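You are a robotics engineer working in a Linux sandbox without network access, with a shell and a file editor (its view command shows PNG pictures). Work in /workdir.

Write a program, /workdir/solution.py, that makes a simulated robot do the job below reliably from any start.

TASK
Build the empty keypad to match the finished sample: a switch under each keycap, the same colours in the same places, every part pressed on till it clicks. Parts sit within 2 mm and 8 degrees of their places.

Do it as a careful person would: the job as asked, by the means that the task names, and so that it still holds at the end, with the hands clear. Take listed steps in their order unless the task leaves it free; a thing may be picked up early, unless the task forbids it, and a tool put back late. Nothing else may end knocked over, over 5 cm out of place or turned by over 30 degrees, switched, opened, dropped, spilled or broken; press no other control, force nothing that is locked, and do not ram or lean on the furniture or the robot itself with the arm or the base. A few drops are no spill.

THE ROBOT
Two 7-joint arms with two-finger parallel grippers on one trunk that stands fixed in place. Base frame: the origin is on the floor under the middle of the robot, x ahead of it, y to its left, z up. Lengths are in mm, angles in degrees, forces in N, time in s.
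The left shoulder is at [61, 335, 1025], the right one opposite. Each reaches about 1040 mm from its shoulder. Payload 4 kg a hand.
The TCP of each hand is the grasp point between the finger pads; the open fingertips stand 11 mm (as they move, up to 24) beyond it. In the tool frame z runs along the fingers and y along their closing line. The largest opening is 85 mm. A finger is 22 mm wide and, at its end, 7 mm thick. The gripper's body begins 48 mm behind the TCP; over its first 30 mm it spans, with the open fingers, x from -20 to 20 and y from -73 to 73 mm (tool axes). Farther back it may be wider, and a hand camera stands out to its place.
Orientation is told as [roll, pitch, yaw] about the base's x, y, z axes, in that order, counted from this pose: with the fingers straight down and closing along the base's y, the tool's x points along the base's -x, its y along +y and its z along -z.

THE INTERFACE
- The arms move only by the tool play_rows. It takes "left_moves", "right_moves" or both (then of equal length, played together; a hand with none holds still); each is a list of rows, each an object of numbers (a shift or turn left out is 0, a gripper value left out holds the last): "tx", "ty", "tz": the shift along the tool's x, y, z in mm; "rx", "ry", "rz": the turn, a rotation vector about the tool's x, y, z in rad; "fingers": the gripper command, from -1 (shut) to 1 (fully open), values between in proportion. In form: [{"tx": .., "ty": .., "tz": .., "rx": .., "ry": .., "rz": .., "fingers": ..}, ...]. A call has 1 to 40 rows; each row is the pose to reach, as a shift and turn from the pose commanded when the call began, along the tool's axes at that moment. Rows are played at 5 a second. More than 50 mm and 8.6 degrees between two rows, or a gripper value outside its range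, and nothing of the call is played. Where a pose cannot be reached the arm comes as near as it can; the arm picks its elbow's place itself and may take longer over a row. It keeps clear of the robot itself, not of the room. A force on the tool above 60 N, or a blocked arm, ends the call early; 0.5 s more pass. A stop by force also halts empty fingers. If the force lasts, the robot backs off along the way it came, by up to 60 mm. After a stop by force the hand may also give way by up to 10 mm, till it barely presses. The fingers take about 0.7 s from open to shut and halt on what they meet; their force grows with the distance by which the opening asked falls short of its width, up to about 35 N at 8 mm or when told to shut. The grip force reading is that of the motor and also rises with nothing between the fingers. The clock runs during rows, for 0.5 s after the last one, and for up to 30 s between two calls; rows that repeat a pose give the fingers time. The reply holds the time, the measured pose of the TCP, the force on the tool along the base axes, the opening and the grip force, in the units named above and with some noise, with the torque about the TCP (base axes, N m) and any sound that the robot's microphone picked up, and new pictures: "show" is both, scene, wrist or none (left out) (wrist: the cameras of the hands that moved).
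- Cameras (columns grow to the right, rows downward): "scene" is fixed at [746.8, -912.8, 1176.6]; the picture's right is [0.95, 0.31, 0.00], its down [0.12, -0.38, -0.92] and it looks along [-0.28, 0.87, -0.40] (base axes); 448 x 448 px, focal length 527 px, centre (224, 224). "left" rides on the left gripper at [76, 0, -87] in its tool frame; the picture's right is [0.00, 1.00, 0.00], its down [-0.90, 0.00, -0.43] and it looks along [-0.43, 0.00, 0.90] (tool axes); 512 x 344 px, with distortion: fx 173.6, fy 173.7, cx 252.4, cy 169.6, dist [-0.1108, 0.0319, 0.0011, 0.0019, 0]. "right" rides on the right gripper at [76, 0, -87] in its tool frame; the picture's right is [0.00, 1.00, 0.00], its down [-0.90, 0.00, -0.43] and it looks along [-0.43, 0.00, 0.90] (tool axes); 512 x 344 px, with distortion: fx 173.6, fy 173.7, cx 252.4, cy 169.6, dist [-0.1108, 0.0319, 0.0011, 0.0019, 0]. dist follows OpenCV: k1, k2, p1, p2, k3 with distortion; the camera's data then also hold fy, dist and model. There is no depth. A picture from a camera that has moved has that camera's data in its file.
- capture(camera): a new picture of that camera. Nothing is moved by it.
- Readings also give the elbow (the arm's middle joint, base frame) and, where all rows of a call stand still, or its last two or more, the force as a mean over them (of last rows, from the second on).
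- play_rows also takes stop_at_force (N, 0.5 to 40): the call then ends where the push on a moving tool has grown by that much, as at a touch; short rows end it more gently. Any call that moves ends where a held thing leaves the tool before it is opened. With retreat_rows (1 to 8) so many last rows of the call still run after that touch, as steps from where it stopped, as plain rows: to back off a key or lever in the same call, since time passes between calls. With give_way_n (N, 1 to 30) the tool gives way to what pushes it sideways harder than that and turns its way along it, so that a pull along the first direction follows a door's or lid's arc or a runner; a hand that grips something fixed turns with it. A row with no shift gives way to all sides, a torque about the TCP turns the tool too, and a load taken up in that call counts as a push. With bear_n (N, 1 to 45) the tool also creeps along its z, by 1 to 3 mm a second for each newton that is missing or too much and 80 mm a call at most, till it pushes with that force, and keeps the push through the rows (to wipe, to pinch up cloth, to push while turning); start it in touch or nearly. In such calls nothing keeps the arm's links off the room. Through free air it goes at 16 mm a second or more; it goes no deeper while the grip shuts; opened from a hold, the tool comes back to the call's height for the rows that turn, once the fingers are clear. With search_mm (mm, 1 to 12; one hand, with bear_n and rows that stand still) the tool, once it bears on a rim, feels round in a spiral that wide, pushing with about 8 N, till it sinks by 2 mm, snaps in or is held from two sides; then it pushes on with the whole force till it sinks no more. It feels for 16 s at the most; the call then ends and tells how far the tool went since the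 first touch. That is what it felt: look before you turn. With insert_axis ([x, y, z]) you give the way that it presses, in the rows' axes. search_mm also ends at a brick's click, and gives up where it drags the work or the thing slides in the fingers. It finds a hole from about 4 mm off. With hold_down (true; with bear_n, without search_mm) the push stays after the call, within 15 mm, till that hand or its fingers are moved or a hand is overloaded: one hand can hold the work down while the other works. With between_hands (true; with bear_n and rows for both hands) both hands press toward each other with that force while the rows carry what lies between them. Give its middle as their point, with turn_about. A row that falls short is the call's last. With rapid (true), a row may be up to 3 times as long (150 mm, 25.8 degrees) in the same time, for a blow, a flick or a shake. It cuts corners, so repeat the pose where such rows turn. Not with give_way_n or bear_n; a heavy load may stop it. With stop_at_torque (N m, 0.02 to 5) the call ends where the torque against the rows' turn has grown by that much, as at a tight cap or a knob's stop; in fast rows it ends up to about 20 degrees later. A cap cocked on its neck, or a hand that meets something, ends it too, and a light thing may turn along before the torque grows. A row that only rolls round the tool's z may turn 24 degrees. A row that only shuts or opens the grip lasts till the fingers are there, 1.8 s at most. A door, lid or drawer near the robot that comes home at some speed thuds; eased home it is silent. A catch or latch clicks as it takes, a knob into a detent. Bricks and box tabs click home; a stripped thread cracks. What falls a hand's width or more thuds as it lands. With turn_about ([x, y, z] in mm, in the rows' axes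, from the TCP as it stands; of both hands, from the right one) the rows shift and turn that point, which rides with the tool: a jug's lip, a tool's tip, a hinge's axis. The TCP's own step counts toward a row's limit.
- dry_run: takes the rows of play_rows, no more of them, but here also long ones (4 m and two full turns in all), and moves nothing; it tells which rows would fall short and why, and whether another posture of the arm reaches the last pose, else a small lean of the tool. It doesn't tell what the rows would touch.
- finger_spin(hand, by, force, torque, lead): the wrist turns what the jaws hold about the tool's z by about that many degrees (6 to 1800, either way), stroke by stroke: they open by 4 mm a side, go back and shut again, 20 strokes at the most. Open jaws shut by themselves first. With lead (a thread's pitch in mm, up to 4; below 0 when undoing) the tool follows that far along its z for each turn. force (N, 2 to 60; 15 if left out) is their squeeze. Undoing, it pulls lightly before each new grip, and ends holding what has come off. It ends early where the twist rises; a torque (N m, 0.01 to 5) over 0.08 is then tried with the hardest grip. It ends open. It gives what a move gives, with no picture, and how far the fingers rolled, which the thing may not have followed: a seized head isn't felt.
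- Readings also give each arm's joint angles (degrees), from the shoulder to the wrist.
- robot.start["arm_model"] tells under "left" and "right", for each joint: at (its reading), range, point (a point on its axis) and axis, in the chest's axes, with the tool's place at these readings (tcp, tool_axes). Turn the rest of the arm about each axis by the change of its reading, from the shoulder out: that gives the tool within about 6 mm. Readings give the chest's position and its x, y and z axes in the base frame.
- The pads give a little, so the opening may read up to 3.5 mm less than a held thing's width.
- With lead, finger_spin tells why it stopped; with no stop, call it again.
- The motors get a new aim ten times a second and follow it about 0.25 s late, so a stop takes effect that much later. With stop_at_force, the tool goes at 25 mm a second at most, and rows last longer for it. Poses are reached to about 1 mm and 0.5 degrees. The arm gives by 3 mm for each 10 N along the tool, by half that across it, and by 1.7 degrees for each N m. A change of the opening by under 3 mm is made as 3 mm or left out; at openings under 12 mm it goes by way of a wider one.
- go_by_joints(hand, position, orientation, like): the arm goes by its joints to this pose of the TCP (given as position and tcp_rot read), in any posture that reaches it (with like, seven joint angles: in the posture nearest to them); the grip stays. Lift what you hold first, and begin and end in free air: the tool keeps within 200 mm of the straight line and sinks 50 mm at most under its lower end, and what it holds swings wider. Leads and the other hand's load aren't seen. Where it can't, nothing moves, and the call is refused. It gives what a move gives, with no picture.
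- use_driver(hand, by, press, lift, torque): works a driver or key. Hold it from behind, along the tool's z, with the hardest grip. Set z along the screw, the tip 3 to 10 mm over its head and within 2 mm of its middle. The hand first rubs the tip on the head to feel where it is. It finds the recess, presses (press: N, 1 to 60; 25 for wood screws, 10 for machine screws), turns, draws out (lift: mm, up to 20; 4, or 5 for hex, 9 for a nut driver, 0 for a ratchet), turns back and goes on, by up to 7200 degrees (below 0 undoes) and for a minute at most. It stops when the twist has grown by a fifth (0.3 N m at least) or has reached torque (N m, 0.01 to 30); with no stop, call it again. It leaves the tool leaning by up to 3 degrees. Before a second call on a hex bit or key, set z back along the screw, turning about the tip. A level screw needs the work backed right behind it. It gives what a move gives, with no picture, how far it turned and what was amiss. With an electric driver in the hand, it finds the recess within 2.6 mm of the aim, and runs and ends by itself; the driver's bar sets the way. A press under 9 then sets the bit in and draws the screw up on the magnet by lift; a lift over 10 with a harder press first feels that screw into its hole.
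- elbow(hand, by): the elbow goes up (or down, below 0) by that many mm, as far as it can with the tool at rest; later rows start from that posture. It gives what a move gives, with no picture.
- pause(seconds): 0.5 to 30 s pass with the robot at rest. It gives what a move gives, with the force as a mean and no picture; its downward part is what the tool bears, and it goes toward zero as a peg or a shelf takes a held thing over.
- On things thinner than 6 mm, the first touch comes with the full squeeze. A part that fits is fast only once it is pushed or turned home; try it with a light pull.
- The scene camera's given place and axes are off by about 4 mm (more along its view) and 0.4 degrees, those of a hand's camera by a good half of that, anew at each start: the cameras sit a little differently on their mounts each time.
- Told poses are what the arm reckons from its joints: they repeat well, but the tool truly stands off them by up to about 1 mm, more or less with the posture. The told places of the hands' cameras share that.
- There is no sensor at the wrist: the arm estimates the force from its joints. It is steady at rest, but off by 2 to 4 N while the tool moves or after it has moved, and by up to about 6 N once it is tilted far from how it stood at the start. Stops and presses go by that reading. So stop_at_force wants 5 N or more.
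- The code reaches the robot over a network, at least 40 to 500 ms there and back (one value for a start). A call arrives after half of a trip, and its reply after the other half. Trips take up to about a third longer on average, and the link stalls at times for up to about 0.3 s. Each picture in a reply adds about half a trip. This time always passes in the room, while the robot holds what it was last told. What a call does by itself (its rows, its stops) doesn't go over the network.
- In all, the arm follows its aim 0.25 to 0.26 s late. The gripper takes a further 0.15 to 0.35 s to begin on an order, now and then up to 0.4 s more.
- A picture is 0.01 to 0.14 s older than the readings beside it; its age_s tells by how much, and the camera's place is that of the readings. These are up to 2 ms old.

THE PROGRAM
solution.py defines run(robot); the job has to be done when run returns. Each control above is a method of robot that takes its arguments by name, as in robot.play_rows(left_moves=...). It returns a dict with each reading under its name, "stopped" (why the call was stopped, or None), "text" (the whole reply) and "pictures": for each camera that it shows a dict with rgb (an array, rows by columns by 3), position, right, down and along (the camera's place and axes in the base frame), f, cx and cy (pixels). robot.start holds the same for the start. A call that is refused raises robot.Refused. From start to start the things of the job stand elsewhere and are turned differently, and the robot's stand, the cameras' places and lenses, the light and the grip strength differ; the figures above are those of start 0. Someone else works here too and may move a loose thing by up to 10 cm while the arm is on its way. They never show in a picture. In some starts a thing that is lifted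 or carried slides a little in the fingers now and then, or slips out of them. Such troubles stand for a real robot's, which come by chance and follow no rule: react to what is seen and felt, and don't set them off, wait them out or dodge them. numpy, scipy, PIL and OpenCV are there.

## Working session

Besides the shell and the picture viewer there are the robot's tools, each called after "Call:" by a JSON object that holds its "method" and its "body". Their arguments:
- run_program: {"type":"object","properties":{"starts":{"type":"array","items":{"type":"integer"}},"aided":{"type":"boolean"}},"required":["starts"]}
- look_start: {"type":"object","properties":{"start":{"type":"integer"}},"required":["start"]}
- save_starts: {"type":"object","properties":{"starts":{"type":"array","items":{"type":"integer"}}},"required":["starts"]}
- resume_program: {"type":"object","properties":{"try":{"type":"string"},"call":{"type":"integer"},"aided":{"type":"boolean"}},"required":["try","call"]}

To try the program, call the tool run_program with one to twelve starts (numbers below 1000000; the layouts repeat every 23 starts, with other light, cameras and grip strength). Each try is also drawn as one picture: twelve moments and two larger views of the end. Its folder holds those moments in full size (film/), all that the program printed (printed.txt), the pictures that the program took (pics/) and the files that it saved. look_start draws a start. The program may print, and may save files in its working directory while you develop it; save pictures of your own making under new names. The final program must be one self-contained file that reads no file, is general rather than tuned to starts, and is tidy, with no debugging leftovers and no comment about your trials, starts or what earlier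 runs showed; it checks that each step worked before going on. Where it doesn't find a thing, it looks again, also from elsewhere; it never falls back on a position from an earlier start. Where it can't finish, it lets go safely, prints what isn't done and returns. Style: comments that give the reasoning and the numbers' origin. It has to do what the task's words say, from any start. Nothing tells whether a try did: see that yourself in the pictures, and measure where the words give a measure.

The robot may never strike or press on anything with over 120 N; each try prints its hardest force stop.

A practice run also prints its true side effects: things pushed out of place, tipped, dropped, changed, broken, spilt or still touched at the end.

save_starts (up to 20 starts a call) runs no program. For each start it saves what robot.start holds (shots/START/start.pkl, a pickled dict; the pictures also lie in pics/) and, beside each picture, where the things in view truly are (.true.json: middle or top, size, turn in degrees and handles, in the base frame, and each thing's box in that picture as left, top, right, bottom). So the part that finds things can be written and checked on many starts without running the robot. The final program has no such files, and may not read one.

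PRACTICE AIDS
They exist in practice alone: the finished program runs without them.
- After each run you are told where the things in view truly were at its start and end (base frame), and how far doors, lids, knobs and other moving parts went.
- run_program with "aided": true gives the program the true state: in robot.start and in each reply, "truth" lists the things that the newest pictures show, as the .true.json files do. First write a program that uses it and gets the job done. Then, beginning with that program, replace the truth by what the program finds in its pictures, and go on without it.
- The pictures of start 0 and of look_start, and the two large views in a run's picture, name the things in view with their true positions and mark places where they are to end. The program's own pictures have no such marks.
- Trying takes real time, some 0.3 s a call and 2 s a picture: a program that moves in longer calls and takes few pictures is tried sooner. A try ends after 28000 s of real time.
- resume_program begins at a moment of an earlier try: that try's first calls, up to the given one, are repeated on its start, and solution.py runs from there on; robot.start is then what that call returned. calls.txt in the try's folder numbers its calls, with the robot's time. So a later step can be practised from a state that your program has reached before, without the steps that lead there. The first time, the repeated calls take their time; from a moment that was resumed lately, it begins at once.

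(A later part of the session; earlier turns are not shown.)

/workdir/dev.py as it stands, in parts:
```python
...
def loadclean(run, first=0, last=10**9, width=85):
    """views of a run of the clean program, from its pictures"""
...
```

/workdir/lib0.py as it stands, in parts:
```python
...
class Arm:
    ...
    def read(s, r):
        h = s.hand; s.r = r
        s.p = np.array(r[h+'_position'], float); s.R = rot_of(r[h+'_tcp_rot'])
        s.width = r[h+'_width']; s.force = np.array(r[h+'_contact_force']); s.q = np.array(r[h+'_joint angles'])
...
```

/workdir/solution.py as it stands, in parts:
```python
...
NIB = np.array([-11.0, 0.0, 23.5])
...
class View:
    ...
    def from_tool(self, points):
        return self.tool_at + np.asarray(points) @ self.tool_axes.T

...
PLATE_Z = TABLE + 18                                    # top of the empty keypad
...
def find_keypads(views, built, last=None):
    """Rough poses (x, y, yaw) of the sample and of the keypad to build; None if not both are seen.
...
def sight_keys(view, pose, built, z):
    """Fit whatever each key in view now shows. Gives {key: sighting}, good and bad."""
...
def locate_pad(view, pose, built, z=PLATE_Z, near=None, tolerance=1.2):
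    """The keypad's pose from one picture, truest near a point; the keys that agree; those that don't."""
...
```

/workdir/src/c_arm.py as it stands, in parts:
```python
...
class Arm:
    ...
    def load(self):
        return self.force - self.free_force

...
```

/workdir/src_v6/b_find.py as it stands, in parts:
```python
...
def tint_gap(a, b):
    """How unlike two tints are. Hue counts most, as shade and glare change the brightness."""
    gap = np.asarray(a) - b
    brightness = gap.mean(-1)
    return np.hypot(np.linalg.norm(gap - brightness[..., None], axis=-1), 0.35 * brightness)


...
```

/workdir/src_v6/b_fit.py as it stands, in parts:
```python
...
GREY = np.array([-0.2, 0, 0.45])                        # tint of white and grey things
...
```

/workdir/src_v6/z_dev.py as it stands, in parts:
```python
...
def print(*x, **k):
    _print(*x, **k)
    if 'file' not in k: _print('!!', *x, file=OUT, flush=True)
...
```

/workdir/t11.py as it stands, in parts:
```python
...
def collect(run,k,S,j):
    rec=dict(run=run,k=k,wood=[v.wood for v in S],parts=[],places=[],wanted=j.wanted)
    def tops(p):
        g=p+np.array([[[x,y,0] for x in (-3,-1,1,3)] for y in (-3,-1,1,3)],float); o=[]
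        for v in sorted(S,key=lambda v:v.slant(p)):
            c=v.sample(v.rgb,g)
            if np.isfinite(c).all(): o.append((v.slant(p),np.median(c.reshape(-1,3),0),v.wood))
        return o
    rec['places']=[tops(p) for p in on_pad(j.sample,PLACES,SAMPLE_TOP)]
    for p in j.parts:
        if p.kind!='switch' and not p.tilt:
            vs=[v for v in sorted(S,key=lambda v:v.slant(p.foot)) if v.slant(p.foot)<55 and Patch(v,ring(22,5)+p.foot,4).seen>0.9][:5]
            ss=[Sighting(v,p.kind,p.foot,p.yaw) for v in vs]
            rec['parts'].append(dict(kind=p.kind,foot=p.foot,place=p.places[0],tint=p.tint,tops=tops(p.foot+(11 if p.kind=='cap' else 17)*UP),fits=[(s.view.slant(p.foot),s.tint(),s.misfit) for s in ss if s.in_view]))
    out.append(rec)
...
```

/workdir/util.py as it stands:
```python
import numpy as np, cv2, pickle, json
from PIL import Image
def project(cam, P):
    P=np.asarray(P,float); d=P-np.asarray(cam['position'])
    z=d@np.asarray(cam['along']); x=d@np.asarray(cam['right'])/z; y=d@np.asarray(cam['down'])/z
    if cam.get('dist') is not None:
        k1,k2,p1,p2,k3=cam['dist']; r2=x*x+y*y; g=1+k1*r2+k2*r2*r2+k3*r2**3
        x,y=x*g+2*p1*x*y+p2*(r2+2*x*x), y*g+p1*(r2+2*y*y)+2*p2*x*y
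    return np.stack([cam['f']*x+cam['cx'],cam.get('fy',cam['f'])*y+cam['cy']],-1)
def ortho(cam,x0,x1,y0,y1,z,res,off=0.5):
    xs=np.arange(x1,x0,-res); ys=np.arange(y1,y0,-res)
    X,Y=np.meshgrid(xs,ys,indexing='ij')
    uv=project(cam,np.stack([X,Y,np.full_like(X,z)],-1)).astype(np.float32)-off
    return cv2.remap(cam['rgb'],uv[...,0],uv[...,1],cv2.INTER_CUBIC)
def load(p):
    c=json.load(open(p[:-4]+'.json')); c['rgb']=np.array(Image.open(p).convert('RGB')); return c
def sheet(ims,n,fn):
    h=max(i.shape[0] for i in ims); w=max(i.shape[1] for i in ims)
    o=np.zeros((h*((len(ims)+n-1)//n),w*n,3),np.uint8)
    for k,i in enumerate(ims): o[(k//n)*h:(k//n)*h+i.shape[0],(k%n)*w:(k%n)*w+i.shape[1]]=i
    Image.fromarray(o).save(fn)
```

Call:
{"method": "run_program", "body": {"starts": [68,91,73,74,75,76]}}

```text
start 68: the program ran to its end; ended at 1165 s after 799 calls; force stops 0; side effects: none; picture: runs/035_start68/film.png
truly, at the start (base frame, mm): key switch middle [642.0, 91.0, 758.0], turned 108.0 degrees; key switch middle [755.0, 371.0, 758.0], turned 79.0 degrees; key switch middle [691.0, 261.0, 758.0], turned 148.0 degrees; key switch middle [725.0, 158.0, 758.0], turned -179.0 degrees; key switch middle [766.0, 110.0, 758.0], turned -31.0 degrees; key switch middle [758.0, 194.0, 758.0], turned 20.0 degrees; key switch middle [603.0, 244.0, 758.0], turned 25.0 degrees; key switch middle [623.0, -10.0, 758.0], turned -28.0 degrees; green keycap middle [631.0, -394.0, 756.0], turned -50.0 degrees; white keycap middle [646.0, -84.0, 756.0], turned 141.0 degrees; red keycap middle [590.0, -298.0, 756.0], turned 124.0 degrees; blue keycap middle [681.0, 165.0, 756.0], turned -110.0 degrees; orange keycap middle [638.0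, -281.0, 756.0], turned 13.0 degrees; purple keycap middle [672.0, -176.0, 756.0], turned 141.0 degrees; yellow keycap middle [676.0, -297.0, 756.0], turned 3.0 degrees; black keycap middle [608.0, -122.0, 756.0], turned -11.0 degrees
truly, at the end (base frame, mm): key switch middle [729.0, -84.0, 771.0], turned -1.0 degrees; key switch middle [729.0, -59.0, 771.0], turned 0.0 degrees; green keycap middle [771.0, -9.0, 780.0], turned 1.0 degrees; white keycap middle [771.0, -34.0, 780.0], turned -179.0 degrees; red keycap middle [771.0, -59.0, 780.0], turned 180.0 degrees; blue keycap middle [771.0, -84.0, 780.0], turned -91.0 degrees; orange keycap middle [729.0, -9.0, 780.0], turned 91.0 degrees; purple keycap middle [729.0, -34.0, 780.0], turned 180.0 degrees; yellow keycap middle [729.0, -59.0, 780.0], turned 91.0 degrees; black keycap middle [729.0, -84.0, 780.0], turned 89.0 degrees; gold knob middle [771.0, -117.0, 779.0], turned -57.0 degrees; silver knob middle [729.0, -117.0, 779.0], turned -89.0 degrees
Setback: the right hand didn't get to [672. -56. 812.]: stopped in row 10 (right hand): the held thing left the tool; the commanded pose is now the measured one
Setback: a tipped cap has been turned, and may have fallen either way
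Setback: a tipped cap has been turned, and may have fallen either way
Done: every part clicked into its place.

start 91: the program ran to its end; ended at 847 s after 569 calls; force stops 0; side effects: none; picture: runs/035_start91/film.png
truly, at the start (base frame, mm): key switch middle [642.0, 91.0, 758.0], turned 108.0 degrees; key switch middle [755.0, 371.0, 758.0], turned 79.0 degrees; key switch middle [691.0, 261.0, 758.0], turned 148.0 degrees; key switch middle [725.0, 158.0, 758.0], turned -179.0 degrees; key switch middle [766.0, 110.0, 758.0], turned -31.0 degrees; key switch middle [758.0, 194.0, 758.0], turned 20.0 degrees; key switch middle [603.0, 244.0, 758.0], turned 25.0 degrees; key switch middle [623.0, -10.0, 758.0], turned -28.0 degrees; green keycap middle [631.0, -394.0, 756.0], turned -50.0 degrees; white keycap middle [646.0, -84.0, 756.0], turned 141.0 degrees; red keycap middle [590.0, -298.0, 756.0], turned 124.0 degrees; blue keycap middle [681.0, 165.0, 756.0], turned -110.0 degrees; orange keycap middle [638.0, -281.0, 756.0], turned 13.0 degrees; purple keycap middle [672.0, -176.0, 756.0], turned 141.0 degrees; yellow keycap middle [676.0, -297.0, 756.0], turned 3.0 degrees; black keycap middle [608.0, -122.0, 756.0], turned -11.0 degrees
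truly, at the end (base frame, mm): key switch middle [725.0, -82.0, 771.0], turned 1.0 degrees; key switch middle [767.0, -56.0, 771.0], turned -179.0 degrees; key switch middle [724.0, -32.0, 771.0], turned -180.0 degrees; key switch middle [725.0, -57.0, 771.0], turned 1.0 degrees; key switch middle [724.0, -7.0, 771.0], turned 90.0 degrees; key switch middle [767.0, -81.0, 771.0], turned 1.0 degrees; green keycap middle [766.0, -6.0, 780.0], turned 1.0 degrees; white keycap middle [766.0, -31.0, 780.0], turned -179.0 degrees; red keycap middle [767.0, -56.0, 780.0], turned -179.0 degrees; orange keycap middle [724.0, -7.0, 780.0], turned 91.0 degrees; purple keycap middle [724.0, -32.0, 780.0], turned -178.0 degrees; yellow keycap middle [725.0, -57.0, 780.0], turned 1.0 degrees; black keycap middle [725.0, -82.0, 780.0], turned 0.0 degrees; silver knob middle [725.0, -115.0, 779.0], turned -84.0 degrees
Done: every part clicked into its place.

start 73: the program ran to its end; ended at 774 s after 523 calls; force stops 0; side effects: none; picture: runs/035_start73/film.png
truly, at the start (base frame, mm): key switch middle [638.0, 296.0, 758.0], turned 37.0 degrees; key switch middle [652.0, 231.0, 758.0], turned 51.0 degrees; key switch middle [717.0, 339.0, 758.0], turned 9.0 degrees; key switch middle [674.0, 276.0, 758.0], turned 163.0 degrees; key switch middle [569.0, 195.0, 758.0], turned -1.0 degrees; key switch middle [556.0, 321.0, 758.0], turned -127.0 degrees; key switch middle [662.0, 470.0, 758.0], turned 18.0 degrees; key switch middle [563.0, 254.0, 758.0], turned 135.0 degrees; green keycap middle [595.0, -203.0, 756.0], turned 104.0 degrees; white keycap middle [685.0, -266.0, 756.0], turned -27.0 degrees; red keycap middle [583.0, -263.0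, 756.0], turned 145.0 degrees; blue keycap middle [620.0, 35.0, 756.0], turned 37.0 degrees; orange keycap middle [625.0, -50.0, 756.0], turned -72.0 degrees; purple keycap middle [561.0, -150.0, 756.0], turned -79.0 degrees; yellow keycap middle [610.0, 99.0, 756.0], turned -94.0 degrees; black keycap middle [534.0, -24.0, 756.0], turned 121.0 degrees
truly, at the end (base frame, mm): key switch middle [717.0, 72.0, 771.0], turned 0.0 degrees; green keycap middle [717.0, 147.0, 780.0], turned 90.0 degrees; white keycap middle [717.0, 122.0, 780.0], turned -90.0 degrees; red keycap middle [717.0, 97.0, 780.0], turned 90.0 degrees; blue keycap middle [717.0, 72.0, 780.0], turned -1.0 degrees; orange keycap middle [675.0, 147.0, 780.0], turned -180.0 degrees; purple keycap middle [675.0, 122.0, 780.0], turned -90.0 degrees; yellow keycap middle [675.0, 97.0, 780.0], turned 180.0 degrees; black keycap middle [675.0, 72.0, 780.0], turned 90.0 degrees; gold knob middle [717.0, 39.0, 779.0], turned 7.0 degrees; silver knob middle [675.0, 39.0, 779.0], turned -12.0 degrees
Done: every part clicked into its place.

start 74: the program ran to its end; ended at 796 s after 567 calls; force stops 0; side effects: none; picture: runs/035_start74/film.png
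truly, at the start (base frame, mm): key switch middle [593.0, 163.0, 758.0], turned 97.0 degrees; key switch middle [662.0, 346.0, 758.0], turned 25.0 degrees; key switch middle [563.0, 248.0, 758.0], turned 178.0 degrees; key switch middle [538.0, 110.0, 758.0], turned -161.0 degrees; key switch middle [655.0, 253.0, 758.0], turned -49.0 degrees; key switch middle [609.0, 15.0, 758.0], turned -158.0 degrees; key switch middle [652.0, 468.0, 758.0], turned -68.0 degrees; key switch middle [612.0, 276.0, 758.0], turned 123.0 degrees; green keycap middle [562.0, 47.0, 756.0], turned 10.0 degrees; white keycap middle [581.0, 116.0, 756.0], turned -72.0 degrees; red keycap middle [547.0, -321.0, 756.0], turned 11.0 degrees; blue keycap middle [552.0, -22.0, 756.0], turned 127.0 degrees; orange keycap middle [554.0, -120.0, 756.0], turned -76.0 degrees; purple keycap middle [542.0, -184.0, 756.0], turned 18.0 degrees; yellow keycap middle [737.0, -316.0, 756.0], turned 38.0 degrees; black keycap middle [628.0, -192.0, 756.0], turned 46.0 degrees
truly, at the end (base frame, mm): key switch middle [720.0, 21.0, 771.0], turned 89.0 degrees; key switch middle [678.0, 21.0, 771.0], turned 90.0 degrees; green keycap middle [720.0, 96.0, 780.0], turned 0.0 degrees; white keycap middle [720.0, 71.0, 780.0], turned -91.0 degrees; red keycap middle [720.0, 46.0, 780.0], turned 1.0 degrees; blue keycap middle [720.0, 21.0, 780.0], turned 90.0 degrees; orange keycap middle [678.0, 96.0, 780.0], turned -89.0 degrees; purple keycap middle [678.0, 71.0, 780.0], turned 0.0 degrees; yellow keycap middle [678.0, 46.0, 780.0], turned 90.0 degrees; black keycap middle [678.0, 21.0, 780.0], turned -1.0 degrees; gold knob middle [720.0, -12.0, 779.0], turned 165.0 degrees; silver knob middle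 [678.0, -12.0, 779.0], turned 28.0 degrees
Done: every part clicked into its place.

start 75: the program ran to its end; ended at 1210 s after 786 calls; force stops 0; side effects: none; picture: runs/035_start75/film.png
truly, at the start (base frame, mm): key switch middle [669.0, 255.0, 758.0], turned 75.0 degrees; key switch middle [724.0, 262.0, 758.0], turned -1.0 degrees; key switch middle [794.0, 312.0, 758.0], turned -50.0 degrees; key switch middle [751.0, 363.0, 758.0], turned 106.0 degrees; key switch middle [580.0, 91.0, 758.0], turned 65.0 degrees; key switch middle [640.0, 136.0, 758.0], turned -3.0 degrees; key switch middle [689.0, 356.0, 758.0], turned 145.0 degrees; key switch middle [623.0, 264.0, 758.0], turned 158.0 degrees; green keycap middle [692.0, -76.0, 756.0], turned 7.0 degrees; white keycap middle [790.0, -77.0, 756.0], turned 93.0 degrees; red keycap middle [590.0, -263.0, 756.0], turned 68.0 degrees; blue keycap middle [749.0, -66.0, 756.0], turned 179.0 degrees; orange keycap middle [677.0, -15.0, 756.0], turned 79.0 degrees; purple keycap middle [604.0, -78.0, 756.0], turned -148.0 degrees; yellow keycap middle [587.0, -22.0, 756.0], turned 69.0 degrees; black keycap middle [640.0, -276.0, 756.0], turned -119.0 degrees
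truly, at the end (base frame, mm): key switch middle [771.0, 70.0, 771.0], turned 89.0 degrees; green keycap middle [771.0, 95.0, 780.0], turned -89.0 degrees; white keycap middle [771.0, 70.0, 780.0], turned 90.0 degrees; red keycap middle [771.0, 45.0, 780.0], turned 1.0 degrees; blue keycap middle [771.0, 20.0, 780.0], turned 180.0 degrees; orange keycap middle [729.0, 95.0, 780.0], turned 0.0 degrees; purple keycap middle [729.0, 70.0, 780.0], turned 180.0 degrees; yellow keycap middle [729.0, 45.0, 780.0], turned 0.0 degrees; black keycap middle [729.0, 20.0, 780.0], turned 180.0 degrees; gold knob middle [771.0, -13.0, 779.0], turned 48.0 degrees; silver knob middle [729.0, -13.0, 779.0], turned 13.0 degrees
Setback: the left hand didn't get to [768. 148. 812.]: stopped in row 7 (left hand): the held thing left the tool; the commanded pose is now the measured one
Setback: a tipped switch has been turned, and may have fallen either way
Setback: a tipped switch has been turned, and may have fallen either way
Setback: a cap is no longer where it was
Done: every part clicked into its place.

start 76: the program ran to its end; ended at 1258 s after 813 calls; force stops 0; side effects: none; picture: runs/035_start76/film.png
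truly, at the start (base frame, mm): key switch middle [716.0, 297.0, 758.0], turned -135.0 degrees; key switch middle [740.0, 107.0, 758.0], turned 108.0 degrees; key switch middle [670.0, 25.0, 758.0], turned 163.0 degrees; key switch middle [701.0, 417.0, 758.0], turned 123.0 degrees; key switch middle [606.0, 57.0, 758.0], turned -178.0 degrees; key switch middle [655.0, -17.0, 758.0], turned -60.0 degrees; key switch middle [776.0, 205.0, 758.0], turned 120.0 degrees; key switch middle [595.0, 403.0, 758.0], turned 169.0 degrees; green keycap middle [602.0, -302.0, 756.0], turned 63.0 degrees; white keycap middle [627.0, -162.0, 756.0], turned 152.0 degrees; red keycap middle [581.0, -176.0, 756.0], turned -176.0 degrees; blue keycap middle [581.0, -44.0, 756.0], turned -15.0 degrees; orange keycap middle [638.0, -92.0, 756.0], turned -138.0 degrees; purple keycap middle [575.0, -108.0, 756.0], turned -140.0 degrees; yellow keycap middle [674.0, 146.0, 756.0], turned -111.0 degrees; black keycap middle [638.0, -255.0, 756.0], turned -134.0 degrees
truly, at the end (base frame, mm): green keycap middle [767.0, 44.0, 780.0], turned 90.0 degrees; white keycap middle [767.0, 19.0, 780.0], turned 179.0 degrees; red keycap middle [766.0, -6.0, 780.0], turned 179.0 degrees; blue keycap middle [766.0, -31.0, 780.0], turned -1.0 degrees; orange keycap middle [725.0, 45.0, 780.0], turned -91.0 degrees; purple keycap middle [725.0, 20.0, 780.0], turned -90.0 degrees; yellow keycap middle [724.0, -5.0, 780.0], turned -1.0 degrees; black keycap middle [724.0, -30.0, 780.0], turned -89.0 degrees; gold knob middle [766.0, -64.0, 779.0], turned -96.0 degrees; silver knob middle [724.0, -63.0, 779.0], turned 72.0 degrees
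Setback: a cap went on but would not click
Setback: a cap has been taken off again
Setback: the right hand didn't get to [636. -93. 812.]: stopped in row 5 (right hand): the held thing left the tool; the commanded pose is now the measured one
Done: every part clicked into its place.
```

```bash
cd /workdir; cmp solution.py runs/035_start76/solution.py && echo same; export OMP_NUM_THREADS=1; cat > t17.py <<'E'
from dev import *
lean=lambda v:np.degrees(np.arctan2(v.tool_axes[2,0],-v.tool_axes[2,2]))
def tile(v,name):
    m=np.uint8(v.rgb).copy(); cv2.putText(m,'%s %d'%(name,v.n),(5,22),0,0.7,(255,0,0),2); return m
V=loadclean('035_start91'); ims=[tile(v,'s91') for v in V[-3:]]
V=loadclean('035_start76')
isS=[abs(lean(v)-15)<3 and v.from_tool(NIB)[2]>820 for v in V]
k=next(k for k in range(18,len(V)-11) if all(isS[k:k+12]))
ims+=[tile(v,'s76') for v in V[k-3:k]+[V[k+3],V[k+9],V[k+12]]]
cv2.imwrite('v/s76.png',np.vstack([np.hstack(ims[j:j+3]) for j in (0,3,6)])[...,::-1])
E
timeout 200 python3 t17.py; timeout 300 python3 t13.py 035_start76
```

```text
same
035_start76 cap n8 margin 0.00 gap 0.22 knob n2 margin 1.71 gap 0.06 close [] 
```

View /workdir/v/s76.png

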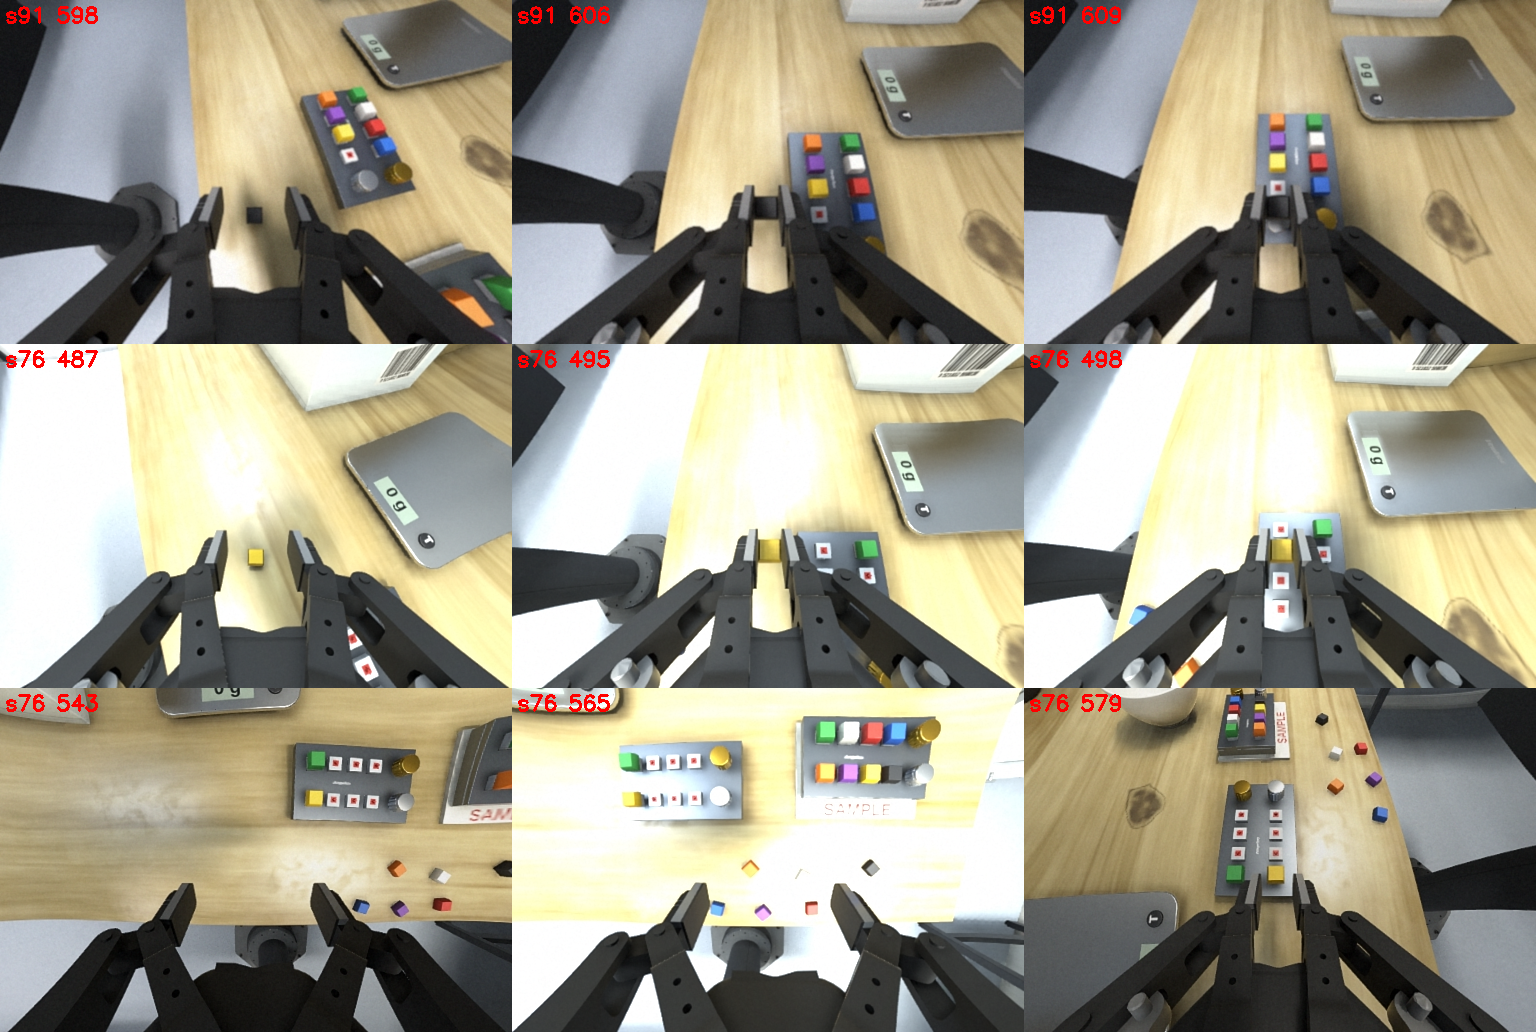

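```bash
cd /workdir; export OMP_NUM_THREADS=1; sed -i 's/(s.view.slant(p.foot),s.tint(),s.misfit)/(s.view.slant(p.foot),s.tint(),s.misfit,s.view.wood)/' t11.py
ls runs | grep -E "^(017|018|020|021|024|025|026|029|030|031|032|035)_" | grep -v "020_start25\|020_start28\|035_start68" > o1.txt; wc -l o1.txt
(timeout 570 python3 t11.py d1.pkl $(sed -n '1~2p' o1.txt) > o2.txt 2>&1 &) ; timeout 570 python3 t11.py d2.pkl $(sed -n '2~2p' o1.txt) | awk '$2!=10' ; sleep 5; awk '$2!=10' o2.txt; wc -l o2.txt
```

```text
57 o1.txt
22 o2.txt
```

```bash
cd /workdir; export OMP_NUM_THREADS=1; python3 - <<'E'
import pickle
done={r['run'] for f in('d1.pkl','d2.pkl') for r in pickle.load(open(f,'rb'))}
rest=[r for r in open('o1.txt').read().split() if r not in done]; print(len(done),rest); open('o3.txt','w').write('\n'.join(rest)+'\n')
E
(timeout 540 python3 t11.py d3.pkl $(sed -n '1~2p' o3.txt) > o2.txt 2>&1 &) ; timeout 540 python3 t11.py d4.pkl $(sed -n '2~2p' o3.txt) | awk '$2!=10' ; for i in $(seq 40); do pgrep -f t11.py >/dev/null || break; sleep 3; done; awk '$2!=10' o2.txt; wc -l o2.txt
```

```text
44 ['031_start65', '031_start66', '031_start67', '032_start68', '032_start69', '032_start70', '032_start71', '032_start72', '035_start73', '035_start74', '035_start75', '035_start76', '035_start91']
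7 o2.txt
```

```bash
cd /workdir; export OMP_NUM_THREADS=1; cat > t18.py <<'E'
from dev import *
R=sum((pickle.load(open('d%d.pkl'%k,'rb')) for k in (1,2,3,4)),[])
for r in R:
    if r['run']=='035_start76':
        for p in r['parts']:
            if p['place'] in (1,5): p['place']=5 if p['foot'][1]>0 else 1
    for p in r['parts']: p['obs']=[(f[1],np.exp(f[1]+f[3])-12,np.exp(f[3])-12) for f in p['fits']]
    r['obs']=[[(np.log(c+12)-w,c,np.exp(w)-12) for s,c,w in t] for t in r['places']]
A=lambda o,i:np.array([x[i] for x in o])
def unclipped(o,lim): return [x for x in o if x[1].max()<lim] or o
def woodok(o,lim): return [x for x in o if x[2].max()<lim] or o
stat={'min(now)':lambda o:A(o,0).min(0),'median':lambda o:np.median(A(o,0),0),
 'rawdark':lambda o:A(o,0)[A(o,1).sum(1).argmin()],
 'rawdark2':lambda o:A(o,0)[A(o,1).sum(1).argsort()[:2]].mean(0),
 'unclip245':lambda o:A(unclipped(o,245),0).min(0),'unclip235':lambda o:A(unclipped(o,235),0).min(0),
 'wood245':lambda o:A(woodok(o,245),0).min(0),
 'vivid':lambda o:A(o,0)[np.ptp(A(o,0)-GREY,axis=1).argmax()]}
print(len(R))
for n in (3,5):
  for name,f in stat.items():
    o=[];km=[];w=[]
    for r in R:
        W=[f(x) for x in r['obs']]
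        for kind,pl,dst in (('cap',list(range(8)),o),('knob',[8,9],km)):
            P=[p for p in r['parts'] if p['kind']==kind]
            G=np.array([[tint_gap(f(p['obs'][:n]),W[k]) for k in pl] for p in P]); a=[pl.index(p['place']) for p in P]
            base=sum(G[i,k] for i,k in enumerate(a)); m=[]
            for i,k in enumerate(a):
                H=G.copy(); H[i,k]=9; x,c=linear_sum_assignment(H); m.append(H[x,c].sum()-base)
            dst.append((min(m),r['run'][9:])); w.append(max(G[i,k] for i,k in enumerate(a)))
    o.sort(); print(n,'%-10s'%name,' '.join('%.2f(%s)'%x for x in o[:5]),'med %.2f knobs %.2f gap %.2f'%(o[len(o)//2][0],min(km)[0],max(w)))
r=[r for r in R if r['run']=='035_start76'][0]
for k in (1,5):
    print('place',k,[(x[1].round(),x[2].round()) for x in r['obs'][k]])
    print('part',[(x[1].round(),x[2].round()) for p in r['parts'] if p['place']==k for x in p['obs']])
E
timeout 300 python3 t18.py | sed 's/array//g; s/, dtype=float32//g'
```

```text
57
3 min(now)   -0.00(76) 0.22(57) 0.24(19) 0.24(49) 0.27(7) med 0.46 knobs 1.20 gap 0.49
3 median     -0.14(76) -0.02(18) 0.16(91) 0.17(49) 0.18(72) med 0.34 knobs 0.87 gap 0.49
3 rawdark    -0.00(76) 0.13(57) 0.27(49) 0.27(7) 0.29(19) med 0.43 knobs 1.12 gap 0.69
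3 rawdark2   0.02(76) 0.20(57) 0.22(91) 0.26(25) 0.26(12) med 0.40 knobs 0.82 gap 0.40
3 unclip245  -0.00(76) 0.10(57) 0.21(69) 0.24(55) 0.24(49) med 0.45 knobs 1.12 gap 0.69
3 unclip235  -0.00(76) 0.09(57) 0.22(23) 0.24(49) 0.27(7) med 0.46 knobs 1.12 gap 0.69
3 wood245    -0.00(76) 0.22(57) 0.24(19) 0.27(7) 0.29(49) med 0.45 knobs 1.20 gap 0.49
3 vivid      0.00(76) 0.18(57) 0.22(17) 0.23(23) 0.23(69) med 0.40 knobs 1.18 gap 0.47
5 min(now)   0.04(76) 0.21(49) 0.21(13) 0.22(17) 0.23(63) med 0.38 knobs 1.07 gap 0.46
5 median     0.03(76) 0.19(57) 0.20(66) 0.20(75) 0.23(6) med 0.36 knobs 0.88 gap 0.49
5 rawdark    0.13(22) 0.20(55) 0.22(14) 0.22(17) 0.23(63) med 0.37 knobs 1.04 gap 0.47
5 rawdark2   0.10(76) 0.17(69) 0.24(22) 0.24(25) 0.25(6) med 0.37 knobs 0.70 gap 0.41
5 unclip245  0.07(69) 0.15(76) 0.21(13) 0.22(17) 0.23(63) med 0.37 knobs 1.04 gap 0.51
5 unclip235  0.15(76) 0.21(13) 0.22(23) 0.22(17) 0.23(63) med 0.37 knobs 1.04 gap 0.50
5 wood245    0.12(49) 0.21(13) 0.22(17) 0.23(63) 0.23(76) med 0.38 knobs 1.07 gap 0.46
5 vivid      0.10(59) 0.15(20) 0.15(76) 0.17(17) 0.20(13) med 0.32 knobs 1.11 gap 0.40
place 1 [(([255., 185.,  91.]), ([254., 251., 185.])), (([255., 222., 116.]), ([254., 240., 178.]))]
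part [(([255., 234., 127.]), ([254., 251., 184.])), (([254., 230., 152.]), ([254., 240., 178.])), (([250., 203., 109.]), ([254., 245., 178.])), (([252., 201.,  97.]), ([254., 251., 185.])), (([230., 148.,  73.]), ([202., 183., 134.]))]
place 5 [(([255., 255., 119.]), ([254., 251., 185.])), (([255., 255., 137.]), ([254., 240., 178.])), (([255., 255., 151.]), ([254., 242., 172.]))]
part [(([232., 212., 104.]), ([175., 160., 120.])), (([204., 177.,  66.]), ([180., 164., 123.])), (([251., 225.,  75.]), ([204., 185., 137.])), (([244., 219.,  79.]), ([202., 183., 134.])), (([223., 193.,  63.]), ([254., 240., 178.]))]
```

Call:
{"method": "run_program", "body": {"starts": [77,78,79,80,81,82]}}

```text
start 77: the program ran to its end; ended at 1008 s after 614 calls; force stops 0; side effects: none; picture: runs/036_start77/film.png
truly, at the start (base frame, mm): key switch middle [595.0, 106.0, 758.0], turned 20.0 degrees; key switch middle [668.0, 88.0, 758.0], turned -69.0 degrees; key switch middle [707.0, 277.0, 758.0], turned -134.0 degrees; key switch middle [633.0, 14.0, 758.0], turned -100.0 degrees; key switch middle [796.0, 339.0, 758.0], turned 165.0 degrees; key switch middle [666.0, 282.0, 758.0], turned -104.0 degrees; key switch middle [728.0, 207.0, 758.0], turned 17.0 degrees; key switch middle [591.0, 342.0, 758.0], turned -161.0 degrees; green keycap middle [744.0, -315.0, 756.0], turned 94.0 degrees; white keycap middle [577.0, -256.0, 756.0], turned -147.0 degrees; red keycap middle [643.0, -273.0, 756.0], turned 8.0 degrees; blue keycap middle [600.0, -124.0, 756.0], turned 64.0 degrees; orange keycap middle [639.0, -88.0, 756.0], turned 79.0 degrees; purple keycap middle [676.0, -100.0, 756.0], turned -168.0 degrees; yellow keycap middle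 [620.0, -24.0, 756.0], turned 17.0 degrees; black keycap middle [583.0, -76.0, 756.0], turned 123.0 degrees
truly, at the end (base frame, mm): key switch middle [769.0, 96.0, 771.0], turned -2.0 degrees; key switch middle [724.0, 23.0, 771.0], turned -93.0 degrees; green keycap middle [769.0, 96.0, 780.0], turned 88.0 degrees; white keycap middle [768.0, 71.0, 780.0], turned 179.0 degrees; red keycap middle [767.0, 46.0, 780.0], turned -1.0 degrees; blue keycap middle [766.0, 21.0, 780.0], turned 177.0 degrees; orange keycap middle [727.0, 98.0, 780.0], turned 177.0 degrees; purple keycap middle [726.0, 73.0, 780.0], turned -92.0 degrees; yellow keycap middle [725.0, 48.0, 780.0], turned -2.0 degrees; black keycap middle [724.0, 23.0, 780.0], turned 88.0 degrees; gold knob middle [765.0, -12.0, 779.0], turned 43.0 degrees; silver knob middle [723.0, -10.0, 779.0], turned -149.0 degrees
Setback: the left hand didn't get to [756. -68. 812.]: stopped in row 12 (left hand): the held thing left the tool; the commanded pose is now the measured one
Done: every part clicked into its place.

start 78: the program ran to its end; ended at 865 s after 593 calls; force stops 0; side effects: none; picture: runs/036_start78/film.png
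truly, at the start (base frame, mm): key switch middle [633.0, 235.0, 758.0], turned -119.0 degrees; key switch middle [588.0, 229.0, 758.0], turned 122.0 degrees; key switch middle [636.0, 340.0, 758.0], turned 101.0 degrees; key switch middle [725.0, 247.0, 758.0], turned 33.0 degrees; key switch middle [794.0, 204.0, 758.0], turned 123.0 degrees; key switch middle [643.0, 282.0, 758.0], turned 69.0 degrees; key switch middle [705.0, 321.0, 758.0], turned -103.0 degrees; key switch middle [796.0, 411.0, 758.0], turned 169.0 degrees; green keycap middle [577.0, 108.0, 756.0], turned -2.0 degrees; white keycap middle [645.0, -62.0, 756.0], turned -42.0 degrees; red keycap middle [636.0, 64.0, 756.0], turned 58.0 degrees; blue keycap middle [627.0, 112.0, 756.0], turned -6.0 degrees; orange keycap middle [603.0, -31.0, 756.0], turned 10.0 degrees; purple keycap middle [679.0, 5.0, 756.0], turned 74.0 degrees; yellow keycap middle [642.0, -242.0, 756.0], turned 113.0 degrees; black keycap middle [579.0, 20.0, 756.0], turned -100.0 degrees
truly, at the end (base frame, mm): key switch middle [726.0, 119.0, 771.0], turned 1.0 degrees; green keycap middle [767.0, 145.0, 780.0], turned -89.0 degrees; white keycap middle [768.0, 120.0, 780.0], turned -88.0 degrees; red keycap middle [768.0, 95.0, 780.0], turned 1.0 degrees; blue keycap middle [769.0, 70.0, 780.0], turned -89.0 degrees; orange keycap middle [725.0, 144.0, 780.0], turned 2.0 degrees; purple keycap middle [726.0, 119.0, 780.0], turned 0.0 degrees; yellow keycap middle [726.0, 94.0, 780.0], turned 91.0 degrees; black keycap middle [727.0, 69.0, 780.0], turned -179.0 degrees; gold knob middle [769.0, 37.0, 779.0], turned 72.0 degrees; silver knob middle [727.0, 36.0, 779.0], turned -135.0 degrees
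Setback: a switch is no longer where it was
Done: every part clicked into its place.

start 79: the program ran to its end; ended at 997 s after 545 calls; force stops 0; side effects: none; picture: runs/036_start79/film.png
truly, at the start (base frame, mm): key switch middle [592.0, 172.0, 758.0], turned 13.0 degrees; key switch middle [741.0, 433.0, 758.0], turned -38.0 degrees; key switch middle [688.0, 194.0, 758.0], turned -20.0 degrees; key switch middle [732.0, 163.0, 758.0], turned -29.0 degrees; key switch middle [750.0, 263.0, 758.0], turned -130.0 degrees; key switch middle [575.0, 435.0, 758.0], turned 137.0 degrees; key switch middle [538.0, 323.0, 758.0], turned -72.0 degrees; key switch middle [596.0, 224.0, 758.0], turned 129.0 degrees; green keycap middle [563.0, 32.0, 756.0], turned -7.0 degrees; white keycap middle [701.0, -112.0, 756.0], turned 76.0 degrees; red keycap middle [625.0, -77.0, 756.0], turned 116.0 degrees; blue keycap middle [565.0, -263.0, 756.0], turned -131.0 degrees; orange keycap middle [541.0, -218.0, 756.0], turned 130.0 degrees; purple keycap middle [637.0, 200.0, 756.0], turned -96.0 degrees; yellow keycap middle [617.0, 59.0, 756.0], turned -29.0 degrees; black keycap middle [549.0, 127.0, 756.0], turned -20.0 degrees
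truly, at the end (base frame, mm): key switch middle [678.0, 24.0, 771.0], turned -1.0 degrees; green keycap middle [721.0, 98.0, 780.0], turned -91.0 degrees; white keycap middle [721.0, 73.0, 780.0], turned -1.0 degrees; red keycap middle [720.0, 48.0, 780.0], turned -1.0 degrees; blue keycap middle [720.0, 23.0, 780.0], turned 179.0 degrees; orange keycap middle [679.0, 99.0, 780.0], turned 88.0 degrees; purple keycap middle [679.0, 74.0, 780.0], turned 179.0 degrees; yellow keycap middle [678.0, 49.0, 780.0], turned -91.0 degrees; black keycap middle [678.0, 24.0, 780.0], turned -1.0 degrees; gold knob middle [720.0, -10.0, 779.0], turned 173.0 degrees; silver knob middle [678.0, -9.0, 779.0], turned 166.0 degrees; sample keypad middle [694.0, -238.0, 771.0], turned -98.0 degrees
Done: every part clicked into its place.

start 80: the program ran to its end; ended at 1059 s after 739 calls; force stops 0; side effects: none; picture: runs/036_start80/film.png
truly, at the start (base frame, mm): key switch middle [746.0, 109.0, 758.0], turned -158.0 degrees; key switch middle [779.0, 313.0, 758.0], turned -6.0 degrees; key switch middle [673.0, 28.0, 758.0], turned 18.0 degrees; key switch middle [796.0, 103.0, 758.0], turned 52.0 degrees; key switch middle [693.0, 148.0, 758.0], turned -61.0 degrees; key switch middle [708.0, 225.0, 758.0], turned -63.0 degrees; key switch middle [592.0, 121.0, 758.0], turned -64.0 degrees; key switch middle [627.0, -28.0, 758.0], turned -23.0 degrees; green keycap middle [773.0, -380.0, 756.0], turned 29.0 degrees; white keycap middle [657.0, -313.0, 756.0], turned 45.0 degrees; red keycap middle [644.0, -257.0, 756.0], turned 71.0 degrees; blue keycap middle [633.0, 19.0, 756.0], turned -119.0 degrees; orange keycap middle [598.0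, -404.0, 756.0], turned -151.0 degrees; purple keycap middle [586.0, -309.0, 756.0], turned 138.0 degrees; yellow keycap middle [664.0, -213.0, 756.0], turned -176.0 degrees; black keycap middle [635.0, -148.0, 756.0], turned 77.0 degrees
truly, at the end (base frame, mm): key switch middle [726.0, -3.0, 771.0], turned -93.0 degrees; key switch middle [724.0, -78.0, 771.0], turned -91.0 degrees; key switch middle [725.0, -28.0, 771.0], turned -2.0 degrees; key switch middle [766.0, -80.0, 771.0], turned -2.0 degrees; key switch middle [766.0, -55.0, 771.0], turned -1.0 degrees; green keycap middle [768.0, -5.0, 780.0], turned 88.0 degrees; white keycap middle [767.0, -30.0, 780.0], turned 89.0 degrees; red keycap middle [766.0, -55.0, 780.0], turned 88.0 degrees; blue keycap middle [766.0, -80.0, 780.0], turned -91.0 degrees; orange keycap middle [726.0, -3.0, 780.0], turned -92.0 degrees; purple keycap middle [725.0, -28.0, 780.0], turned 178.0 degrees; yellow keycap middle [724.0, -53.0, 780.0], turned -92.0 degrees; black keycap middle [724.0, -78.0, 780.0], turned 89.0 degrees; gold knob middle [765.0, -113.0, 779.0], turned -17.0 degrees; silver knob middle [723.0, -111.0, 779.0], turned 55.0 degrees
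Setback: the fingers shut to 0.0 mm on a switch
Done: every part clicked into its place.

start 81: the program ran to its end; ended at 1465 s after 831 calls; force stops 0; side effects: none; picture: runs/036_start81/film.png
truly, at the start (base frame, mm): key switch middle [679.0, 210.0, 758.0], turned -138.0 degrees; key switch middle [560.0, 92.0, 758.0], turned 94.0 degrees; key switch middle [546.0, -26.0, 758.0], turned 121.0 degrees; key switch middle [688.0, 76.0, 758.0], turned -21.0 degrees; key switch middle [578.0, 195.0, 758.0], turned -42.0 degrees; key switch middle [621.0, 244.0, 758.0], turned 115.0 degrees; key switch middle [618.0, -19.0, 758.0], turned 81.0 degrees; key switch middle [564.0, 134.0, 758.0], turned 24.0 degrees; green keycap middle [588.0, -100.0, 756.0], turned 27.0 degrees; white keycap middle [539.0, -72.0, 756.0], turned -130.0 degrees; red keycap middle [532.0, -397.0, 756.0], turned 26.0 degrees; blue keycap middle [704.0, -207.0, 756.0], turned -107.0 degrees; orange keycap middle [566.0, -177.0, 756.0], turned -101.0 degrees; purple keycap middle [535.0, -285.0, 756.0], turned 174.0 degrees; yellow keycap middle [536.0, -335.0, 756.0], turned 40.0 degrees; black keycap middle [642.0, -179.0, 756.0], turned -72.0 degrees
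truly, at the end (base frame, mm): key switch middle [676.0, -78.0, 771.0], turned 90.0 degrees; key switch middle [718.0, -53.0, 771.0], turned 88.0 degrees; key switch middle [718.0, -78.0, 771.0], turned -2.0 degrees; green keycap middle [719.0, -3.0, 780.0], turned -1.0 degrees; white keycap middle [719.0, -28.0, 780.0], turned 179.0 degrees; red keycap middle [718.0, -53.0, 780.0], turned -2.0 degrees; blue keycap middle [718.0, -78.0, 780.0], turned -90.0 degrees; orange keycap middle [677.0, -3.0, 780.0], turned 178.0 degrees; purple keycap middle [677.0, -28.0, 780.0], turned 88.0 degrees; yellow keycap middle [677.0, -53.0, 780.0], turned -2.0 degrees; black keycap middle [676.0, -78.0, 780.0], turned -2.0 degrees; gold knob middle [717.0, -111.0, 779.0], turned 41.0 degrees; silver knob middle [675.0, -111.0, 779.0], turned -55.0 degrees; sample keypad middle [650.0, -337.0, 771.0], turned -108.0 degrees
Setback: the left hand didn't get to [ 704. -209.  812.]: out of reach
Setback: the right hand didn't get to [612. -55. 812.]: stopped in row 5 (right hand): the held thing left the tool; the commanded pose is now the measured one
Setback: a tipped cap has been turned, and may have fallen either way
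Setback: a tipped cap has been turned, and may have fallen either way
Done: every part clicked into its place.

start 82: the program ran to its end; ended at 1296 s after 844 calls; force stops 0; side effects: none; picture: runs/036_start82/film.png
truly, at the start (base frame, mm): key switch middle [727.0, 267.0, 758.0], turned -150.0 degrees; key switch middle [586.0, 51.0, 758.0], turned -78.0 degrees; key switch middle [529.0, 124.0, 758.0], turned 123.0 degrees; key switch middle [553.0, 219.0, 758.0], turned -158.0 degrees; key switch middle [624.0, 412.0, 758.0], turned -67.0 degrees; key switch middle [709.0, 430.0, 758.0], turned 47.0 degrees; key switch middle [721.0, 207.0, 758.0], turned -72.0 degrees; key switch middle [644.0, 277.0, 758.0], turned 36.0 degrees; green keycap middle [598.0, 122.0, 756.0], turned -154.0 degrees; white keycap middle [621.0, 18.0, 756.0], turned -77.0 degrees; red keycap middle [557.0, -39.0, 756.0], turned 117.0 degrees; blue keycap middle [516.0, 25.0, 756.0], turned 150.0 degrees; orange keycap middle [736.0, -20.0, 756.0], turned 134.0 degrees; purple keycap middle [533.0, -97.0, 756.0], turned -31.0 degrees; yellow keycap middle [592.0, -172.0, 756.0], turned 163.0 degrees; black keycap middle [559.0, -246.0, 756.0], turned 176.0 degrees
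truly, at the end (base frame, mm): key switch middle [677.0, 69.0, 771.0], turned -1.0 degrees; key switch middle [677.0, 144.0, 771.0], turned 0.0 degrees; white keycap middle [719.0, 119.0, 780.0], turned 180.0 degrees; red keycap middle [719.0, 94.0, 780.0], turned 90.0 degrees; blue keycap middle [719.0, 69.0, 780.0], turned 180.0 degrees; orange keycap middle [677.0, 144.0, 780.0], turned -180.0 degrees; purple keycap middle [677.0, 119.0, 780.0], turned -90.0 degrees; yellow keycap middle [677.0, 94.0, 780.0], turned 89.0 degrees; black keycap middle [677.0, 69.0, 780.0], turned -179.0 degrees; gold knob middle [719.0, 36.0, 779.0], turned -156.0 degrees; silver knob middle [677.0, 36.0, 779.0], turned 34.0 degrees
Setback: the empty keypad's sockets are not seen well enough
Setback: the empty keypad's sockets are not seen well enough
Setback: the empty keypad's sockets are not seen well enough
Setback: the empty keypad's sockets are not seen well enough
Setback: a switch is no longer where it was
Done: every part clicked into its place.
```

```bash
cd /workdir; cmp solution.py runs/036_start82/solution.py && echo same; export OMP_NUM_THREADS=1; cat > t19.py <<'E'
from dev import *
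V=loadclean('036_start82'); print(len(V))
def tile(v,name):
    m=np.uint8(v.rgb).copy(); cv2.putText(m,'%s %d'%(v.hand,v.n),(5,22),0,0.7,(255,0,0),2); return m
A=V[:18]; s,p=find_keypads(A[:12],[None]*10); print('rough',s,p)
for v in A:
    pose,ag,ot=locate_pad(v,p,[None]*8)
    if ag or ot:
        seen=sight_keys(v,pose,[None]*8,PLATE_Z)
        print(v.hand,v.n,'agreed',len(ag),'others',len(ot),pose,' '.join('%d:%.2f'%(k,x.misfit) for k,x in seen.items()))
ims=[tile(v,'') for v in A[12:18]+V[-3:]]
cv2.imwrite('v/s82.png',np.vstack([np.hstack(ims[j:j+3]) for j in (0,3,6)])[...,::-1])
E
timeout 300 python3 t19.py
```

```text
same
161
rough [ 721.5 -131.   -15. ] [697.5 104.5   0. ]
left 11 agreed 4 others 0 [699.7  103.76   0.34] 1:0.17 3:0.14 5:0.12 7:0.08
left 14 agreed 4 others 0 [699.97 106.07  -0.03] 1:0.04 3:0.04 5:0.06 7:0.07
left 18 agreed 8 others 0 [697.99 105.4    0.18] 0:0.02 1:0.04 2:0.03 3:0.06 4:0.04 5:0.07 6:0.05 7:0.06
left 21 agreed 8 others 0 [698.44 103.25   0.16] 0:0.04 1:0.04 2:0.04 3:0.04 4:0.04 5:0.04 6:0.05 7:0.04
right 39 agreed 2 others 1 [691.43 100.24   0.19] 3:0.08 5:0.05 7:0.06
right 43 agreed 2 others 6 [698.01 100.01   0.04] 0:0.05 1:0.06 2:0.04 3:0.05 4:0.04 5:0.06 6:0.04 7:0.05
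right 54 agreed 2 others 6 [697.97 107.57  -0.05] 0:0.06 1:0.05 2:0.06 3:0.05 4:0.09 5:0.05 6:0.12 7:0.07
right 58 agreed 2 others 6 [698.56 107.57  -0.21] 0:0.05 1:0.04 2:0.07 3:0.06 4:0.09 5:0.09 6:0.12 7:0.11
right 62 agreed 2 others 6 [698.58 105.64  -0.03] 0:0.02 1:0.04 2:0.03 3:0.03 4:0.04 5:0.03 6:0.04 7:0.06
left 70 agreed 8 others 0 [699.47 104.5   -0.04] 0:0.03 1:0.04 2:0.04 3:0.04 4:0.04 5:0.06 6:0.04 7:0.06
left 73 agreed 8 others 0 [696.92 104.97  -0.02] 0:0.05 1:0.04 2:0.05 3:0.06 4:0.04 5:0.06 6:0.12 7:0.05
left 77 agreed 8 others 0 [697.03 108.12   0.17] 0:0.05 1:0.04 2:0.04 3:0.03 4:0.04 5:0.02 6:0.04 7:0.03
```

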